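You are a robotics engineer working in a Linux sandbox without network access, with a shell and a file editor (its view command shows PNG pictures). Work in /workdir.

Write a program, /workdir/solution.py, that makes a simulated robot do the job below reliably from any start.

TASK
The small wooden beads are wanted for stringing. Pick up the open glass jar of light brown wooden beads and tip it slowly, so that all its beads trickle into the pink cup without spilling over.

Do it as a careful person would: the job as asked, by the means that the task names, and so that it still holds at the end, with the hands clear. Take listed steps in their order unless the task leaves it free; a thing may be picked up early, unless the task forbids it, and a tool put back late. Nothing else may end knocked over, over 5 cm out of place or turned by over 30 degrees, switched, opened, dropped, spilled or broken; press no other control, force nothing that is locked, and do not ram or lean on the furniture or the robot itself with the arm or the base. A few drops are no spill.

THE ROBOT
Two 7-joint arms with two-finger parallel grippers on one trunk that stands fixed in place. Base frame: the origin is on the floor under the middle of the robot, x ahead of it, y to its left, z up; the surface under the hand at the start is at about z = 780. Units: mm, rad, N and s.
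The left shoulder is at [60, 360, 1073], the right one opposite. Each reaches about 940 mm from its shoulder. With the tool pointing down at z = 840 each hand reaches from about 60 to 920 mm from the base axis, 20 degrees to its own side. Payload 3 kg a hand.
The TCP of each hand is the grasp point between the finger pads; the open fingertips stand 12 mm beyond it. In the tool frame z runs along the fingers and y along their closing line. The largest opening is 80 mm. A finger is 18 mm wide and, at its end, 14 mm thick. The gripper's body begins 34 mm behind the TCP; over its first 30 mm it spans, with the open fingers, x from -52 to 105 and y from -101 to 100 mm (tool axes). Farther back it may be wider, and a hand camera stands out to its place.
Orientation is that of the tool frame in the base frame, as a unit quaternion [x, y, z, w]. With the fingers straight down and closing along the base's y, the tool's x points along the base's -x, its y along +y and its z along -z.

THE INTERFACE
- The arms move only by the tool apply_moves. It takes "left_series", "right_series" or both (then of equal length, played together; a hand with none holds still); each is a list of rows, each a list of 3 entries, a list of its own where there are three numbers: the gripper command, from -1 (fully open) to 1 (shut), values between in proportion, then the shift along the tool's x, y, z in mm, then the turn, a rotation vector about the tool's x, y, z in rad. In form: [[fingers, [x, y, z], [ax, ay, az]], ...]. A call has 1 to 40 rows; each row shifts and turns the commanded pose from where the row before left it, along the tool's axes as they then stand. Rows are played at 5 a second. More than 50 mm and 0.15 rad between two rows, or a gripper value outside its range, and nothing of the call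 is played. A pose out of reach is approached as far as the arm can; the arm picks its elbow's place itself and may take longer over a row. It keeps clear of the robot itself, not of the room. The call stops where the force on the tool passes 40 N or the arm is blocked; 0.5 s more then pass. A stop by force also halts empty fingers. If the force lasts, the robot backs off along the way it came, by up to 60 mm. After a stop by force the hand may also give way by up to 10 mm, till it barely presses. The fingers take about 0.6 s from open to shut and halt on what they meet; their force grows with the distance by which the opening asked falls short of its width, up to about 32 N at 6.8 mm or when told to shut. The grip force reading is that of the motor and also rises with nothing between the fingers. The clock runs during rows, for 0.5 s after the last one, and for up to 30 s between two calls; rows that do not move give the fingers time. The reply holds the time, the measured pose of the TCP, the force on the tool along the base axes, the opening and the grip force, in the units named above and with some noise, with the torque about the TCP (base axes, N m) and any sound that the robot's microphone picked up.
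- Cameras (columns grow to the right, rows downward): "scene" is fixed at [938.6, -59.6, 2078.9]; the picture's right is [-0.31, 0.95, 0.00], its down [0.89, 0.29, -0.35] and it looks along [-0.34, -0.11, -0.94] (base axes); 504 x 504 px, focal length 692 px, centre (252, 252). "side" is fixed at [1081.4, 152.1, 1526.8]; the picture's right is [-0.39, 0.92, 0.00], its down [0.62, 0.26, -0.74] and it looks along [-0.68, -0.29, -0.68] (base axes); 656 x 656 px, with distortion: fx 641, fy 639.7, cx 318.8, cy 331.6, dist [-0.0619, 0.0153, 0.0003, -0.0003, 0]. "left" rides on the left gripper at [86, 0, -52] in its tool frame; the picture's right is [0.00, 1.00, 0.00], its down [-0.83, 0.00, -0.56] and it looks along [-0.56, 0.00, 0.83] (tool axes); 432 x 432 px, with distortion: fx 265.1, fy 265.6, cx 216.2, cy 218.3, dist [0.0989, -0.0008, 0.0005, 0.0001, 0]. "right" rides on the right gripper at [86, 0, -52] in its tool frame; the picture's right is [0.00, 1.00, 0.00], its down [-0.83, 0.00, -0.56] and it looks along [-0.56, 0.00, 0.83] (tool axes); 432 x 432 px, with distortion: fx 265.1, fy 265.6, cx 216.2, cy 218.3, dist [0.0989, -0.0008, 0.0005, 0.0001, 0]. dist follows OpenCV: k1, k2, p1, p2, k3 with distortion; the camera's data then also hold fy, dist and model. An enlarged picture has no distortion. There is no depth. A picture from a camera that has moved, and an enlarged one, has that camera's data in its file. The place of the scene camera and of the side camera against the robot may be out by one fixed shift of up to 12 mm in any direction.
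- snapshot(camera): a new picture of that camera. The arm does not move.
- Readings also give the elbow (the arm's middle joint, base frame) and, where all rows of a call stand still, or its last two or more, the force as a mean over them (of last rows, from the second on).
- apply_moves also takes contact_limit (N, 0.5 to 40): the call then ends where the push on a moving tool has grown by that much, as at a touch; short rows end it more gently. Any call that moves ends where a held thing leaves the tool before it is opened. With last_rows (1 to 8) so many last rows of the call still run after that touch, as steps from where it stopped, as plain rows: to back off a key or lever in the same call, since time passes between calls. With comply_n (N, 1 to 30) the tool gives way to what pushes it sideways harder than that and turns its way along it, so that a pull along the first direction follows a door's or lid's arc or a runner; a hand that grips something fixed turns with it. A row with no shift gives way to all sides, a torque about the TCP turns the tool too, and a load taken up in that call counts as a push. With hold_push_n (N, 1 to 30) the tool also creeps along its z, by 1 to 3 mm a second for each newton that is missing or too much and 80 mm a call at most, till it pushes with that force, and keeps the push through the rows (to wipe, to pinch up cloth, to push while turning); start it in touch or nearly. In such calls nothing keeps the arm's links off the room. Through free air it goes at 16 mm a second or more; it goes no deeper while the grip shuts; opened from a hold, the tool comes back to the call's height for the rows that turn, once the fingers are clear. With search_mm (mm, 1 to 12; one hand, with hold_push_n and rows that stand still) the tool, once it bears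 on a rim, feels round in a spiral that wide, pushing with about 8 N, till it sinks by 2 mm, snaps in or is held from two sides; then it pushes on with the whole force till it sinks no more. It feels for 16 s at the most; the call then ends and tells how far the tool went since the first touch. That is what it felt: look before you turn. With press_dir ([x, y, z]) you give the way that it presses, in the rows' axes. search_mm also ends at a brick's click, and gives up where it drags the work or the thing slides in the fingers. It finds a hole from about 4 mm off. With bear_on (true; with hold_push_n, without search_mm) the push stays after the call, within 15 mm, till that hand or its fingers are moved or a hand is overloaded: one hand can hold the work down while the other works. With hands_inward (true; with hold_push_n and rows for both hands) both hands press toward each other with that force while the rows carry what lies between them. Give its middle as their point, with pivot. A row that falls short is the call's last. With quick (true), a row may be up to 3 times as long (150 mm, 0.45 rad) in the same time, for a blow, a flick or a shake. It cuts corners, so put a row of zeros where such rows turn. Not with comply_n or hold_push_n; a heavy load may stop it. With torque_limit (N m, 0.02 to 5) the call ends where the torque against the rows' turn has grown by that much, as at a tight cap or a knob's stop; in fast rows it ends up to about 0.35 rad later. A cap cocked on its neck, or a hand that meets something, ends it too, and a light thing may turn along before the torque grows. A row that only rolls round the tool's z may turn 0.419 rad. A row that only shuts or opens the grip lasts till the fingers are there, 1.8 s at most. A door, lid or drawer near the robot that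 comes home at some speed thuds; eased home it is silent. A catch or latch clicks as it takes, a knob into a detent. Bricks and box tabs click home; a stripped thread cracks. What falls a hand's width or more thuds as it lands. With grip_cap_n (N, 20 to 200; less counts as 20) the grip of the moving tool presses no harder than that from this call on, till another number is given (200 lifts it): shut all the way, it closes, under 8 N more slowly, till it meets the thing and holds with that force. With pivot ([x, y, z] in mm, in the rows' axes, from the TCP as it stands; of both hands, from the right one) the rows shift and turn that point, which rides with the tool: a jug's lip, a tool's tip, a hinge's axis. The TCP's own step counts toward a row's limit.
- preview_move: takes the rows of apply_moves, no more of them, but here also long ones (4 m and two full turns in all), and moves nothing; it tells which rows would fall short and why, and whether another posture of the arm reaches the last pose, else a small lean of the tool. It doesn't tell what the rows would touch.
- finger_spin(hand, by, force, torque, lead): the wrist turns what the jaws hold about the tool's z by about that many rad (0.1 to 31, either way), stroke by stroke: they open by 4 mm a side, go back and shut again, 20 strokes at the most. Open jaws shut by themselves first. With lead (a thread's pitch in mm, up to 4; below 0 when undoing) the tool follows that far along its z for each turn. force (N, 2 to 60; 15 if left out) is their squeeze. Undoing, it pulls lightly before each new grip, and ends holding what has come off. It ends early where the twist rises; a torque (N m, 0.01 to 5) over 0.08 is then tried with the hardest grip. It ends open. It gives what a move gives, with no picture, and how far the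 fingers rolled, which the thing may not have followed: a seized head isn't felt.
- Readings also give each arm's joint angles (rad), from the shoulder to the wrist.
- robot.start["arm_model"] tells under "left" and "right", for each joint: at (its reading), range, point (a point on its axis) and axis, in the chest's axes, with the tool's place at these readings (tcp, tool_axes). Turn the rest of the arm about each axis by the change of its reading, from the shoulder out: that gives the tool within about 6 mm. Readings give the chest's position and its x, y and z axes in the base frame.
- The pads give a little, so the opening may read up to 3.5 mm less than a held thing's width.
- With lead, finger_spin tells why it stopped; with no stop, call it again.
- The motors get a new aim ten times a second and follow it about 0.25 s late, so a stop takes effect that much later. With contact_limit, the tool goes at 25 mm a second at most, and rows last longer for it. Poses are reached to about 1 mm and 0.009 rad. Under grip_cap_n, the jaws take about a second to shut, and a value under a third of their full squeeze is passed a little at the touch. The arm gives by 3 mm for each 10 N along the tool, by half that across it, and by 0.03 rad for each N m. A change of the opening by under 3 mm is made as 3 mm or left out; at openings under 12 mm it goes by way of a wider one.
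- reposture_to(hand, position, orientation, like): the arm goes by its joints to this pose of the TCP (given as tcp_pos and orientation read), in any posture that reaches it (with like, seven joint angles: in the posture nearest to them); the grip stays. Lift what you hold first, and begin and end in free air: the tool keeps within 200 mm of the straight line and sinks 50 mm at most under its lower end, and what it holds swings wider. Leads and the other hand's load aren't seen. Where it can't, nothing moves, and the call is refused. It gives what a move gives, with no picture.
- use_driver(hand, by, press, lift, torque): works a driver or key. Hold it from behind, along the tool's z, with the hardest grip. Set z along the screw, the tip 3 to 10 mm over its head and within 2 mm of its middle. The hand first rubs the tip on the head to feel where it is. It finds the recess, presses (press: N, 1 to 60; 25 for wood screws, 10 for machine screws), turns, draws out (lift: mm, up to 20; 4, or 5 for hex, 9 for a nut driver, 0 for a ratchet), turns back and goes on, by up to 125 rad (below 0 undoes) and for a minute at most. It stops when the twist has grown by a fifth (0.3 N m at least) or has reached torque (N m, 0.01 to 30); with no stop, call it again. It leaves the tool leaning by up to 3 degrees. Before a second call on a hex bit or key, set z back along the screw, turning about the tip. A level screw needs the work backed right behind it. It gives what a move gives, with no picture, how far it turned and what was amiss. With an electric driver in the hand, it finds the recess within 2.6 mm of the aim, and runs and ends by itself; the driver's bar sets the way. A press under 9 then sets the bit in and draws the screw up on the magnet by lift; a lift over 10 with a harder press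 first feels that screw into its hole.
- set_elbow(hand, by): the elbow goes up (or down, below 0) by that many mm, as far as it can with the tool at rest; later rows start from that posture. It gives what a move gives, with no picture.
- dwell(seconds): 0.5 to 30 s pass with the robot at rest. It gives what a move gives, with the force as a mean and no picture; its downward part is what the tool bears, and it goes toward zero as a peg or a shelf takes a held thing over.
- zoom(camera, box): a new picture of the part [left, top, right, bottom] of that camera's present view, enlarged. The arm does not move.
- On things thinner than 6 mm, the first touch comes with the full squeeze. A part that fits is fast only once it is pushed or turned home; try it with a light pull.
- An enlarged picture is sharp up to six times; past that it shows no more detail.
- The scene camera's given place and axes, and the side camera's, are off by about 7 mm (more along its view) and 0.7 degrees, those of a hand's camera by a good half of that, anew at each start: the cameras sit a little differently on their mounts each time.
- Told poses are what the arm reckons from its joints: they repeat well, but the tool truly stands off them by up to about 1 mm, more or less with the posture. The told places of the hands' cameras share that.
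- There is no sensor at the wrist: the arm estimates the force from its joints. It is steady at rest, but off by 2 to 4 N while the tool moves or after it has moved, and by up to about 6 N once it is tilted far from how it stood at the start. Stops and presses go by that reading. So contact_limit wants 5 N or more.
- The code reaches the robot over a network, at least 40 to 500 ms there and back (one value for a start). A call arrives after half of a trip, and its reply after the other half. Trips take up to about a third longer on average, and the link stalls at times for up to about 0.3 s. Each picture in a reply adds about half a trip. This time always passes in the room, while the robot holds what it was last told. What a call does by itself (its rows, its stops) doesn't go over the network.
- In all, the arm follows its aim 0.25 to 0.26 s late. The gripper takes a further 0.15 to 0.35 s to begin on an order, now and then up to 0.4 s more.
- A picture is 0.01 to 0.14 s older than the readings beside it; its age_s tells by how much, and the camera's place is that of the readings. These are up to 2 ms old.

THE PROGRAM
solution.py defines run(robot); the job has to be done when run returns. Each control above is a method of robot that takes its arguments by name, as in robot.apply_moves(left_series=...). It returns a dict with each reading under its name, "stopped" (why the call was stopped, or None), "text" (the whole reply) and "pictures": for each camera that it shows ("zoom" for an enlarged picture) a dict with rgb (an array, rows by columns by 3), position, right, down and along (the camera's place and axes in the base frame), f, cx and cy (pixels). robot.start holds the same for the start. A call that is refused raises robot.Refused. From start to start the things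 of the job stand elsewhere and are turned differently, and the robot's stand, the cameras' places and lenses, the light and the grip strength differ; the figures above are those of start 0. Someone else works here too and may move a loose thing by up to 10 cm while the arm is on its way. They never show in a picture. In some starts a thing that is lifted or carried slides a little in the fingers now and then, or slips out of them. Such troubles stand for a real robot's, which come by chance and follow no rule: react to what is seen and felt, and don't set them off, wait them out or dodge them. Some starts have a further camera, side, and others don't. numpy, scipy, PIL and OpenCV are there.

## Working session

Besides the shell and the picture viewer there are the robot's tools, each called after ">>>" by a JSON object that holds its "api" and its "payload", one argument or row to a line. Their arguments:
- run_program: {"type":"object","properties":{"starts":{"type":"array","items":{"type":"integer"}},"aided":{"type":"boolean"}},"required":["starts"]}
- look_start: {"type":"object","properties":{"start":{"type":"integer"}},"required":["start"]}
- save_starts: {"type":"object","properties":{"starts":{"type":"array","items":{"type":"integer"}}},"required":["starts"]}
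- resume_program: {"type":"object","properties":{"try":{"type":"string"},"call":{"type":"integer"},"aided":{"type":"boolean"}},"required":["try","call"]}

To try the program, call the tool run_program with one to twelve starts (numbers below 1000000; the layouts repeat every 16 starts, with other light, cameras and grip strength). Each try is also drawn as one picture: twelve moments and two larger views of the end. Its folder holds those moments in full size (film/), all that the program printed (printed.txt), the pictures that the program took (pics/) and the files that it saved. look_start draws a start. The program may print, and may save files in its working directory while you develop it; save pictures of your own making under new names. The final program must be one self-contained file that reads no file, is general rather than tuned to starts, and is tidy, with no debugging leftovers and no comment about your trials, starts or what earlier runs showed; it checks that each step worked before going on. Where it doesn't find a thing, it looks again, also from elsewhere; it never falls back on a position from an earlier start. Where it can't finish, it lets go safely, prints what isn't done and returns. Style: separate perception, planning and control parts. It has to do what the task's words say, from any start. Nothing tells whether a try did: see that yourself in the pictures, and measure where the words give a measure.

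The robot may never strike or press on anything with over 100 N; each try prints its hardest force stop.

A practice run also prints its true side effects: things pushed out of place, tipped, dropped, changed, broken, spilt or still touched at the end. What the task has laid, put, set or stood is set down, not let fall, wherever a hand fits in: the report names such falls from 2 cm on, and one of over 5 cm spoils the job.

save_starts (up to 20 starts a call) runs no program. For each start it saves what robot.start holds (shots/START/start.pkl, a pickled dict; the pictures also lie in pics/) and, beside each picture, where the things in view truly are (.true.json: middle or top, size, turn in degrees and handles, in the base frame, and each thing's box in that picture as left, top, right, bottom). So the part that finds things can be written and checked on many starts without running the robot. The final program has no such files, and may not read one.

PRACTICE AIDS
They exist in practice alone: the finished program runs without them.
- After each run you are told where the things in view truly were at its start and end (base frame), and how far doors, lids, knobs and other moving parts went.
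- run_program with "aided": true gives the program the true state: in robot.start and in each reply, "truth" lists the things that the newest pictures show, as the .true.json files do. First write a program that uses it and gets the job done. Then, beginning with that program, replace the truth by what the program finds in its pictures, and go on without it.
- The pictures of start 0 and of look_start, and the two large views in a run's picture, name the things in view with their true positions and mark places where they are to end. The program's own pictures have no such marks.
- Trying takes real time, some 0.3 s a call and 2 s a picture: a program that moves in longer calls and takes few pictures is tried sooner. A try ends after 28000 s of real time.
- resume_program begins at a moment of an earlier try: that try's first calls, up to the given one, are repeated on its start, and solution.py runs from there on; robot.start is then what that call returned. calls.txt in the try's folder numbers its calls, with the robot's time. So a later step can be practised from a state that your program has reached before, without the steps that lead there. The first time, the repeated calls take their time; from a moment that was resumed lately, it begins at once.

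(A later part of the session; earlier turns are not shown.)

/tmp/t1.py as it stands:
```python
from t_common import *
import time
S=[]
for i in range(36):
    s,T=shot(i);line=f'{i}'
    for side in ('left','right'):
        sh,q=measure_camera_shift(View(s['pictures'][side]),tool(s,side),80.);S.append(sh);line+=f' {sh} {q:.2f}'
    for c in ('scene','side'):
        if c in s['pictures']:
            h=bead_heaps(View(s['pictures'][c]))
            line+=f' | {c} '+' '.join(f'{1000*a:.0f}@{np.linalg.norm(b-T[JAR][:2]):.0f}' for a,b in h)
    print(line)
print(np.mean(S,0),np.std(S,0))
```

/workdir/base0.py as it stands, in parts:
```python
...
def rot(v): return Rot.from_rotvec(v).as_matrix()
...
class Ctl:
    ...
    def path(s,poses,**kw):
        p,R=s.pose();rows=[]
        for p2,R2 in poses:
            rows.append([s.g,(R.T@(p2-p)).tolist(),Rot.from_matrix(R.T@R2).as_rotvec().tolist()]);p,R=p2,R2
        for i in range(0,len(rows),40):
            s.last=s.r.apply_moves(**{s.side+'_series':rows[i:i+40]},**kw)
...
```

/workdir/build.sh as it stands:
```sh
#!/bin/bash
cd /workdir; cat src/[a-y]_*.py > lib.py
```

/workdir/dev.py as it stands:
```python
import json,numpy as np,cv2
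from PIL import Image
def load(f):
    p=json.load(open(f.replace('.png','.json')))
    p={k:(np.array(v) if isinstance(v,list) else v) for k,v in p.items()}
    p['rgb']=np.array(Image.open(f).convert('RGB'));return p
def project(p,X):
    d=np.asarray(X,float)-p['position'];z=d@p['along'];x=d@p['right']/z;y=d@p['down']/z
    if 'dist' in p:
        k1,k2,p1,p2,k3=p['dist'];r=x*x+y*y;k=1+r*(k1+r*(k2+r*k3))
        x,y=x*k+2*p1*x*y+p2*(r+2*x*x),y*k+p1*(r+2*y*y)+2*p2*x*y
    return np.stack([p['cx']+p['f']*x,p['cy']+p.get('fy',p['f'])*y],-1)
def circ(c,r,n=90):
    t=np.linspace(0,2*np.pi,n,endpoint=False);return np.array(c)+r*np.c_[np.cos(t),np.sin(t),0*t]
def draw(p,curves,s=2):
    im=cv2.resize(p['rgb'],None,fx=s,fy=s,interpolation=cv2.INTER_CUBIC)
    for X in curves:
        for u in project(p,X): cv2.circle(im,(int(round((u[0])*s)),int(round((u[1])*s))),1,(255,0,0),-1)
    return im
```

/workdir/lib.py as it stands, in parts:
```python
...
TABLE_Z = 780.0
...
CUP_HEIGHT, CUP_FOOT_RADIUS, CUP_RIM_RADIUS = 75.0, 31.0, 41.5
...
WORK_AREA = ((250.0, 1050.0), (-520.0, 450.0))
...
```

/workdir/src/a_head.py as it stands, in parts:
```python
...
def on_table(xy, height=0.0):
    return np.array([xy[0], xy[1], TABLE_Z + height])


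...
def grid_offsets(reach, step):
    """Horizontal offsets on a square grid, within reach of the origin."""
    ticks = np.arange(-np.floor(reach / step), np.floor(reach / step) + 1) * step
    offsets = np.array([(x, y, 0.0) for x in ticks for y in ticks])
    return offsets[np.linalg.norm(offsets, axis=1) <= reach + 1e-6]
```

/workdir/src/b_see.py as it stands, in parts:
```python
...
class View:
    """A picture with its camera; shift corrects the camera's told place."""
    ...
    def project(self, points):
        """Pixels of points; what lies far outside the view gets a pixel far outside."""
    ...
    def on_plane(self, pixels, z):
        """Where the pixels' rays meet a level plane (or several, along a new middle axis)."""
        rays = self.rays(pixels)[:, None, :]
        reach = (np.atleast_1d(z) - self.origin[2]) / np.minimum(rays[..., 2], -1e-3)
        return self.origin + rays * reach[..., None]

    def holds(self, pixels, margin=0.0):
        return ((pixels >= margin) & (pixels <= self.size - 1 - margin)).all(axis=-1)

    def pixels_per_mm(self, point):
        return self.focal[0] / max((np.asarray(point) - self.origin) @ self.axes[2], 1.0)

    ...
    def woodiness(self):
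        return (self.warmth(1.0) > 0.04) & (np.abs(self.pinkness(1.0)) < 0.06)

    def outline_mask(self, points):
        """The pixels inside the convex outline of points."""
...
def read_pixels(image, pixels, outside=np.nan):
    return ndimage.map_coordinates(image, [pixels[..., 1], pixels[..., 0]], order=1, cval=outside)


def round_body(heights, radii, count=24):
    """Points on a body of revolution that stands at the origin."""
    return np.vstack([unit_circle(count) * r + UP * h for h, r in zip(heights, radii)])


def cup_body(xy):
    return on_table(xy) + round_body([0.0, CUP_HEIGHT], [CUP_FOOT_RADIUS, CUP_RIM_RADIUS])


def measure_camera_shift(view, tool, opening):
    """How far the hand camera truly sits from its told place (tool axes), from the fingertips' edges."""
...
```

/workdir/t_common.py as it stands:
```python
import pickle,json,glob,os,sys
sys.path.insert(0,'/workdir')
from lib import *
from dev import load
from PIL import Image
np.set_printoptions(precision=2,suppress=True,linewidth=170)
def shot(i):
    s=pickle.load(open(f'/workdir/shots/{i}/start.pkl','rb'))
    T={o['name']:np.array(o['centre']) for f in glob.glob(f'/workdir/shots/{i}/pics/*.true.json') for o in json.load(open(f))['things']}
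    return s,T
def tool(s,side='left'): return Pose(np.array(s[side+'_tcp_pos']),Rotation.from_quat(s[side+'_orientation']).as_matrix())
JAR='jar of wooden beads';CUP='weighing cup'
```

```bash
cd /workdir; echo $PYTHONPATH; sed -i '1i import sys; sys.path.insert(0,"/workdir")' /tmp/t1.py; time python3 /tmp/t1.py
```

```text
0 [ 5.6  -0.87 -1.51] 0.88 [-3.77 -1.88 -3.42] 0.75 | scene 76@16 24@307 20@419 | side 70@17 15@426 13@427
1 [-8.14 -2.72 12.75] 0.78 [-4.03 -2.4   1.57] 0.88 | scene 82@24 14@558 14@481 | side 86@16 19@105 15@504
2 [-2.09  1.97  0.39] 0.84 [-0.89  0.83  2.16] 0.66 | scene 77@14 19@574 18@546 | side 70@10 16@653 14@343
3 [ 0.89  1.95 -6.51] 0.82 [-3.48 -1.44  6.35] 0.88 | scene 81@12 24@615 19@237 | side 68@23 15@565 12@553
4 [ 0.41  0.01 -4.48] 0.82 [ 1.7  -2.37  1.42] 0.85 | scene 103@8 28@509 23@594
5 [ 2.4  -4.79 -3.57] 0.82 [ 0.39 -3.14  2.54] 0.86 | scene 88@34 19@371 17@398
6 [ 6.03 -1.57 -5.79] 0.80 [ 1.24 -1.17  1.  ] 0.78 | scene 59@23 16@343 16@394 | side 57@25 14@671 14@453
7 [ 1.7  -4.85  0.09] 0.83 [2.74 1.78 1.61] 0.75 | scene 51@26 17@467 14@564 | side 79@14 12@481 12@329
8 [ 1.77  0.13 -0.29] 0.83 [ 0.57 -3.51 -5.83] 0.81 | scene 82@11 15@374 14@381 | side 70@19 14@180 12@376
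9 [-4.08  0.48  0.41] 0.72 [ 0.9  -3.27 -1.52] 0.81 | scene 80@14 19@380 17@406 | side 67@3 10@108 10@279
10 [ 3.72  3.03 -4.03] 0.81 [ 1.08 -6.31 -4.34] 0.85 | scene 102@14 52@445 34@224 | side 70@20 17@476 15@466
11 [2.59 4.72 0.51] 0.81 [ 2.28  0.94 -0.39] 0.88 | scene 94@8 14@440 13@423
12 [-0.65  5.95  4.58] 0.83 [-0.1   4.85  1.26] 0.81 | scene 83@12 20@395 16@341 | side 67@17 18@405 14@216
13 [-2.02  1.96  5.06] 0.79 [ 1.67 -4.06 -0.35] 0.78 | scene 64@24 14@700 13@221 | side 61@23 22@82 15@420
14 [ 1.38  2.61 -0.09] 0.81 [ 4.84  1.11 -3.48] 0.77 | scene 92@7 11@238 11@435 | side 45@21 15@286 15@332
15 [-0.91  7.77 -4.68] 0.83 [ 0.93  0.15 -4.94] 0.71 | scene 66@26 12@349 11@420 | side 61@22 35@400 21@462
16 [ 0.14 -0.91 -0.81] 0.80 [ 3.49 -7.24 -2.13] 0.81 | scene 98@10 43@321 36@469 | side 72@16 14@407 14@261
17 [ 5.26 -0.85 -6.24] 0.87 [-1.82 -0.81 -1.76] 0.86 | scene 77@18 13@569 13@480
18 [-1.34 -2.69  2.31] 0.83 [-0.86 -2.96  0.81] 0.88 | scene 84@8 16@336 15@809 | side 99@21 17@89 15@509
19 [ 6.54  0.98 -4.47] 0.87 [-0.33  0.83  1.13] 0.78 | scene 68@10 17@383 15@529 | side 72@27 33@480 15@503
20 [ 4.57 -0.65 -0.54] 0.78 [-0.12  2.69 -3.68] 0.86 | scene 92@16 23@561 21@627 | side 65@21 12@511 11@235
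21 [-4.18  1.85 10.77] 0.81 [ 0.09 -2.46 -2.97] 0.88 | scene 59@9 11@302 10@347 | side 51@14 15@502 13@282
22 [ 0.11 -0.09 -0.62] 0.85 [-4.72 -1.37  6.29] 0.77 | scene 77@13 15@393 15@351 | side 58@23 9@184 8@279
23 [ 3.08 -1.97 -8.23] 0.90 [ 1.4  -1.38 -7.06] 0.81 | scene 53@11 10@346 10@587 | side 50@20 11@143 11@233
24 [ 2.67 -3.62 -3.77] 0.88 [-3.57  2.06  2.54] 0.77 | scene 75@21 15@427 10@298 | side 61@18 10@300 10@205
25 [ 3.12 -4.87 -1.39] 0.83 [ 7.41 -1.34 -0.29] 0.86 | scene 89@9 10@311 7@320 | side 61@3 10@311 8@304
26 [-0.37  1.41  2.  ] 0.79 [-0.29  0.82  6.84] 0.83 | scene 82@15 23@299 23@457 | side 61@22 10@380 9@154
27 [ 2.77  0.85 -2.91] 0.83 [ 4.88  1.55 -8.91] 0.83 | scene 67@6 11@406 11@398
28 [ 2.45 -2.58  2.91] 0.84 [ 4.6  -1.94 -1.36] 0.88 | scene 55@13 16@434 15@489 | side 66@14 14@518 13@411
29 [-6.18  6.66  2.72] 0.87 [ 3.59 -1.64 -1.92] 0.89 | scene 80@9 19@475 14@440 | side 76@25 16@584 12@256
30 [-1.93  5.57 -0.5 ] 0.71 [ 5.85  1.06 -1.94] 0.82 | scene 110@4 26@464 19@398 | side 60@11 12@231 10@137
31 [ 2.83 -2.38 -3.85] 0.81 [ 1.36 -1.39 -1.33] 0.84 | scene 65@13 11@421 9@173
32 [-1.92  0.47  6.51] 0.79 [-3.7   2.38  3.24] 0.84 | scene 67@13 16@415 16@445 | side 85@28 13@508 13@437
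33 [-4.6  -4.36  4.  ] 0.84 [-4.45  4.76  4.86] 0.86 | scene 72@10 11@321 11@199 | side 75@23 34@327 21@507
34 [ 2.65  0.66 -0.6 ] 0.76 [-2.62 -2.36  4.06] 0.87 | scene 49@3 13@642 12@564 | side 79@16 15@486 14@492
35 [-2.42  4.12  6.52] 0.75 [-1.56  0.92 -2.25] 0.86 | scene 72@10 16@357 16@449 | side 80@13 15@648 11@618
[ 0.51 -0.2  -0.22] [3.23 3.01 4.17]
real	1m9.501s
user	1m3.306s
sys	0m6.160s
```

```bash
cd /workdir; cat > src/c_see2.py <<'E'


def cup_misfit(rays, xy):
    """How far each ray (as its points at the cup's heights) passes outside a cup that stands at xy."""
    radii = np.linspace(CUP_FOOT_RADIUS, CUP_RIM_RADIUS, rays.shape[1])
    return (np.linalg.norm(rays[..., :2] - xy, axis=-1) - radii).min(axis=1)


def fit_cup(view, blob, near):
    """Fits the cup's outline to a pink blob; gives xy and the share of the outline that agrees."""
    contour = max(cv2.findContours(blob.astype(np.uint8), cv2.RETR_EXTERNAL, cv2.CHAIN_APPROX_NONE)[0], key=len)
    edge = contour[::max(1, len(contour) // 240), 0].astype(float)
    edge = edge[view.holds(edge, 2.0)]
    if len(edge) < 20:
        return near, 0.0
    rays = view.on_plane(edge, TABLE_Z + np.linspace(0.0, CUP_HEIGHT, 26))
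    tries = near + grid_offsets(60.0, 4.0)[:, :2]
    misfits = np.array([cup_misfit(rays[::3], xy) for xy in tries])
    xy = tries[np.argmin(np.clip(misfits, -6.0, 12.0).__pow__(2).sum(axis=1))]
    xy = least_squares(lambda place: cup_misfit(rays, place), xy, loss="cauchy", f_scale=1.5).x
    tolerance = 2.5 + 1.5 / view.pixels_per_mm(on_table(xy))
    agreeing = np.abs(cup_misfit(rays, xy)) < tolerance
    offsets = rays[agreeing][..., :2] - xy
    nearest = (np.linalg.norm(offsets, axis=-1) - np.linspace(CUP_FOOT_RADIUS, CUP_RIM_RADIUS, 26)).argmin(axis=1)
    touch = offsets[np.arange(len(offsets)), nearest]
    sectors = np.unique(np.floor(np.arctan2(touch[:, 1], touch[:, 0]) / (np.pi / 12)))
    model = view.outline_mask(cup_body(xy))
    within = (blob & ndimage.binary_dilation(model, iterations=3)).sum() / blob.sum()
    return xy, (len(sectors) / 24.0 if within > 0.9 and (blob & model).sum() > 0.25 * model.sum() else 0.0)


def find_cup(view):
    """The pink cup in a view, as (xy, share of its outline seen), or None."""
    pinkness = view.pinkness()
    labels, count = ndimage.label(ndimage.binary_opening(pinkness > 0.055, iterations=1))
    found = []
    for index in range(1, count + 1):
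        blob = labels == index
        if blob.sum() < 150 or np.median(pinkness[blob]) > 0.33:
            continue
        middle = view.on_plane([ndimage.center_of_mass(blob)[::-1]], TABLE_Z + 0.6 * CUP_HEIGHT)[0, 0]
        area = blob.sum() / view.pixels_per_mm(middle) ** 2
        if area > 1200 and all(low < middle[k] < high for k, (low, high) in enumerate(WORK_AREA)):
            found.append(fit_cup(view, blob, middle[:2]))
    return max((fit for fit in found if fit[1] > 0.3), key=lambda fit: fit[1], default=None)
E
./build.sh; cat > /tmp/t2.py <<'E'
import sys; sys.path.insert(0,"/workdir")
from t_common import *
for i in range(36):
    s,T=shot(i);line=f'{i}'
    for c in ('scene','side','right','left'):
        if c in s['pictures']:
            sh=np.zeros(3)
            if c in('left','right'):
                sh=tool(s,c).rot@measure_camera_shift(View(s['pictures'][c]),tool(s,c),80.)[0]
            v=View(s['pictures'][c],sh);h=find_cup(v)
            vis=v.holds(v.project(cup_body(T[CUP]))).mean()
            line+=f' | {c} vis {vis:.1f} '+('None' if h is None else f'{h[0]-T[CUP][:2]} {h[1]:.2f}')
    print(line)
for f in sorted(glob.glob('runs/00[34]_start9/pics/*_left.png')):
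    p=load(f);v=View(p);h=find_cup(v);print(f,None if h is None else (h[0]-[519,-146],h[1]))
E
time python3 /tmp/t2.py
```

```text
0 | scene vis 1.0 [ -2.38 -18.61] 1.00 | side vis 1.0 [  2.17 -10.73] 1.00 | right vis 1.0 [-1.18 -2.76] 1.00 | left vis 0.0 None
1 | scene vis 1.0 [14.43 -1.73] 1.00 | side vis 1.0 [ 0.72 -7.99] 1.00 | right vis 1.0 [-0.07  0.73] 1.00 | left vis 0.0 None
2 | scene vis 1.0 [-2.44  1.62] 1.00 | side vis 1.0 [  0.83 -15.79] 1.00 | right vis 0.1 None | left vis 0.0 None
3 | scene vis 1.0 [-3.39 11.65] 1.00 | side vis 1.0 [-14.5    1.65] 1.00 | right vis 1.0 [ 3.04 -0.45] 1.00 | left vis 0.7 [ 2.17 -2.74] 0.58
4 | scene vis 1.0 [-4.87  9.37] 1.00 | right vis 1.0 [-0.62  1.94] 1.00 | left vis 0.0 None
5 | scene vis 1.0 [11.81 19.4 ] 1.00 | right vis 1.0 [ 1.85 -0.08] 1.00 | left vis 0.0 None
6 | scene vis 1.0 [-20.97   1.45] 1.00 | side vis 1.0 [-11.83   1.34] 1.00 | right vis 1.0 [3.7  0.28] 1.00 | left vis 0.0 None
7 | scene vis 1.0 [-4.21 13.01] 1.00 | side vis 1.0 [0.7  2.75] 1.00 | right vis 0.0 None | left vis 0.0 None
8 | scene vis 1.0 [-2.84  9.97] 1.00 | side vis 1.0 [ 7.9  -4.83] 1.00 | right vis 1.0 [-1.25  1.29] 1.00 | left vis 0.9 [-4.54 -5.7 ] 0.71
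9 | scene vis 1.0 [ 5.07 -7.85] 1.00 | side vis 1.0 [7.15 3.14] 1.00 | right vis 1.0 [1.1 0.5] 0.92 | left vis 0.0 None
10 | scene vis 1.0 [ 0.86 -2.85] 1.00 | side vis 1.0 [-9.76 -2.41] 1.00 | right vis 0.9 [0.08 2.7 ] 0.83 | left vis 0.0 None
11 | scene vis 1.0 [-10.39   2.95] 1.00 | right vis 1.0 [ 1.25 -0.4 ] 1.00 | left vis 0.4 [ 0.28 -5.45] 0.46
12 | scene vis 1.0 [-4.43  7.08] 1.00 | side vis 1.0 [-3.85 -5.1 ] 1.00 | right vis 1.0 [1.76 0.95] 1.00 | left vis 0.1 None
13 | scene vis 1.0 [ -0.4  -21.28] 1.00 | side vis 1.0 [ -4.85 -12.05] 1.00 | right vis 1.0 [1.92 1.03] 1.00 | left vis 0.4 [ 4.99 -3.22] 0.46
14 | scene vis 1.0 [-2.72 -8.22] 1.00 | side vis 1.0 [-6.5   8.11] 1.00 | right vis 1.0 [0.49 1.93] 1.00 | left vis 0.5 [-6.32  1.98] 0.46
15 | scene vis 1.0 [-22.78  -1.53] 1.00 | side vis 1.0 [-12.31 -13.4 ] 1.00 | right vis 1.0 [-2.78 -1.87] 1.00 | left vis 0.8 [-2.97 -2.42] 0.62
16 | scene vis 1.0 [-9.02 -8.81] 1.00 | side vis 1.0 [-11.95  -2.46] 1.00 | right vis 1.0 [0.1 3. ] 1.00 | left vis 0.0 None
17 | scene vis 1.0 [4.75 1.07] 1.00 | right vis 1.0 [ 0.72 -0.21] 1.00 | left vis 0.0 None
18 | scene vis 1.0 [-11.63 -15.47] 1.00 | side vis 1.0 [ -9.81 -17.2 ] 1.00 | right vis 1.0 [-1.    1.35] 1.00 | left vis 0.0 None
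19 | scene vis 1.0 [-12.76   2.23] 1.00 | side vis 1.0 [-18.16  -3.71] 1.00 | right vis 1.0 [-1.62 -0.93] 1.00 | left vis 0.1 None
20 | scene vis 1.0 [ 4.11 -8.45] 1.00 | side vis 1.0 [-10.93  -9.94] 1.00 | right vis 0.2 None | left vis 0.0 None
21 | scene vis 1.0 [-5.28 -7.89] 1.00 | side vis 1.0 [-8.18  3.35] 1.00 | right vis 1.0 [-0.05  0.33] 1.00 | left vis 1.0 [-0.68 -3.93] 0.83
22 | scene vis 1.0 [ -8.91 -13.22] 1.00 | side vis 1.0 [-10.79  -9.52] 1.00 | right vis 1.0 [1.04 0.77] 0.96 | left vis 0.8 [-1.15  1.51] 0.58
23 | scene vis 1.0 [-4.08  3.73] 1.00 | side vis 1.0 [ -8.74 -15.13] 1.00 | right vis 0.0 None | left vis 0.0 None
24 | scene vis 1.0 [-18.96 -21.26] 1.00 | side vis 1.0 [-8.63 -0.96] 1.00 | right vis 0.4 [ 1.92 -0.95] 0.42 | left vis 0.0 None
25 | scene vis 1.0 [-3.09 -7.19] 1.00 | side vis 1.0 [ 7.74 18.39] 1.00 | right vis 1.0 [-0.14 -1.14] 1.00 | left vis 0.4 [-1.18  1.27] 0.46
26 | scene vis 1.0 [  1.95 -14.31] 1.00 | side vis 1.0 [-11.69   5.45] 1.00 | right vis 1.0 [ 2.24 -0.88] 1.00 | left vis 0.0 None
27 | scene vis 1.0 [0.91 9.34] 1.00 | right vis 0.2 [ 2.21 -5.03] 0.38 | left vis 1.0 [ 3.07 -3.63] 1.00
28 | scene vis 1.0 [ -2.16 -12.36] 1.00 | side vis 1.0 [-3.59 -1.27] 1.00 | right vis 1.0 [-1.49  0.17] 1.00 | left vis 0.0 None
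29 | scene vis 1.0 [-4.95 -9.49] 1.00 | side vis 1.0 [-10.64 -11.62] 1.00 | right vis 1.0 [ 3.09 -1.36] 1.00 | left vis 0.0 None
30 | scene vis 1.0 [-6.64  0.26] 1.00 | side vis 1.0 [-3.46  3.84] 1.00 | right vis 1.0 [3.43 2.75] 1.00 | left vis 0.3 [-4.41  2.19] 0.38
31 | scene vis 1.0 [ 7.65 -1.12] 1.00 | right vis 0.9 [-0.26  0.74] 0.88 | left vis 0.2 None
32 | scene vis 1.0 [ 3.78 -7.08] 1.00 | side vis 1.0 [-23.35  -8.9 ] 1.00 | right vis 1.0 [ 0.19 -0.33] 1.00 | left vis 0.4 [-0.39 -5.43] 0.42
33 | scene vis 1.0 [ 11.58 -21.04] 1.00 | side vis 1.0 [ -1.13 -15.78] 1.00 | right vis 1.0 [1.2  0.69] 1.00 | left vis 0.0 None
34 | scene vis 1.0 [-16.27  -5.8 ] 1.00 | side vis 1.0 [  5.17 -10.3 ] 1.00 | right vis 0.2 None | left vis 0.0 None
35 | scene vis 1.0 [-10.15   4.11] 1.00 | side vis 1.0 [-8.78 -1.56] 1.00 | right vis 1.0 [ 0.88 -0.6 ] 1.00 | left vis 0.0 None
runs/003_start9/pics/000_left.png None
runs/003_start9/pics/002_left.png (array([  3.22, -11.63]), 0.9166666666666666)
runs/003_start9/pics/004_left.png (array([  3.85, -14.33]), 0.75)
runs/003_start9/pics/010_left.png None
runs/003_start9/pics/014_left.png None
runs/003_start9/pics/018_left.png None
runs/003_start9/pics/020_left.png (array([ 0.56, -6.57]), 0.5416666666666666)
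runs/004_start9/pics/000_left.png None
runs/004_start9/pics/016_left.png None
runs/004_start9/pics/020_left.png (array([-1.82, -3.52]), 0.7083333333333334)
runs/004_start9/pics/024_left.png (array([-2.78, -2.79]), 0.5833333333333334)
runs/004_start9/pics/027_left.png (array([-3.72, -2.  ]), 0.5416666666666666)
runs/004_start9/pics/031_left.png (array([-4.42, -0.9 ]), 0.5)
runs/004_start9/pics/034_left.png (array([-6.11,  0.88]), 0.5)
runs/004_start9/pics/038_left.png (array([-8.92,  5.85]), 0.4166666666666667)
runs/004_start9/pics/041_left.png (array([-9.44,  5.7 ]), 0.4583333333333333)
runs/004_start9/pics/045_left.png None
runs/004_start9/pics/048_left.png (array([-3.8 , -6.99]), 0.6666666666666666)
real	1m49.383s
user	1m42.144s
sys	0m7.269s
```

```bash
cd /workdir; cat > src/e_room.py <<'E'


class Room:
    """Heights of the things on the table: space is free wherever some view sees wood through it."""

    STEP = 10.0
    CORNER = np.array([WORK_AREA[0][0], WORK_AREA[1][0], TABLE_Z + 5.0])
    CELLS = (80, 97, 13)
    FAR = 150.0

    def __init__(self):
        self.points = self.CORNER + self.STEP * np.moveaxis(np.indices(self.CELLS), 0, -1)
        self.free = np.zeros(self.CELLS, bool)
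        self.covered = np.zeros(self.CELLS, int)
        self.distance = np.full(self.CELLS, self.FAR)

    def add(self, view, doubt, unclear=()):
        """Takes in a view whose aim may be off by doubt; the bodies in unclear hide what is behind them."""
        wood = view.woodiness()
        other = ndimage.binary_opening(~wood, iterations=2)
        hidden = np.zeros_like(wood)
        for body in unclear:
            hidden |= view.outline_mask(body)
        pixels = view.project(self.points)
        seen = view.holds(pixels)
        depth = np.maximum((self.points - view.origin) @ view.axes[2], 1.0)
        gap = read_pixels(ndimage.distance_transform_edt(~(other | hidden)), pixels, 0.0) * depth / view.focal[0]
        self.free |= seen & (gap > doubt)
        self.covered += seen

    def settle(self, loose):
        """Works out the distances, leaving out the loose things (xy, radius) that are tracked one by one."""
        filled = ~self.free & (self.covered >= 2)
        for xy, radius in loose:
            filled &= np.linalg.norm(self.points[..., :2] - xy, axis=-1) > radius
        standing = ndimage.binary_dilation(filled[..., :2].all(axis=2), iterations=1)
        filled = np.logical_or.accumulate(filled[..., ::-1], axis=2)[..., ::-1] & standing[..., None]
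        if filled.any():
            self.distance = np.minimum(ndimage.distance_transform_edt(~filled, self.STEP), self.FAR)
        return filled.sum(axis=2) * self.STEP

    def clearance(self, points):
        index = (points - self.CORNER) / self.STEP
        within = np.clip(index, 0, np.array(self.CELLS) - 1)
        beyond = np.linalg.norm(index - within, axis=-1) * self.STEP
        return np.hypot(ndimage.map_coordinates(self.distance, np.moveaxis(within, -1, 0), order=1), beyond)
E
./build.sh; cat > /tmp/t3.py <<'E'
import sys; sys.path.insert(0,"/workdir")
from t_common import *
ims=[]
for i in range(16):
    s,T=shot(i);room=Room()
    jb=on_table(T[JAR])+round_body([0,70],[55,55])
    for c,p in s['pictures'].items():
        room.add(View(p),8 if c in('left','right') else 18,[jb])
    h=room.settle([(T[JAR][:2],75),(T[CUP][:2],75)])
    im=cv2.applyColorMap((h*1.9).astype(np.uint8),cv2.COLORMAP_TURBO)[...,::-1]
    im=np.ascontiguousarray(cv2.resize(im,None,fx=4,fy=4,interpolation=cv2.INTER_NEAREST))
    t=T['jar of turquoise glass beads']
    for c,r in [(T[JAR],36),(T[CUP],42),(t,36),(t[:2]+[49,85],30),(t[:2]+[60,-152],60),(t[:2]+[253,93],76),(t[:2]+[195,152],40)]:
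        u=((np.array(c[:2])-room.CORNER[:2])/10+.5)*4;cv2.circle(im,(int(u[1]),int(u[0])),int(r*.4),(255,255,255),1)
    cv2.putText(im,str(i),(5,20),0,.7,(255,255,255),2);ims.append(im)
Image.fromarray(np.vstack([np.hstack(ims[k:k+4]) for k in range(0,16,4)])).save('view/a.png')
E
time python3 /tmp/t3.py
```

```text
real	0m5.400s
user	0m4.847s
sys	0m0.705s
```

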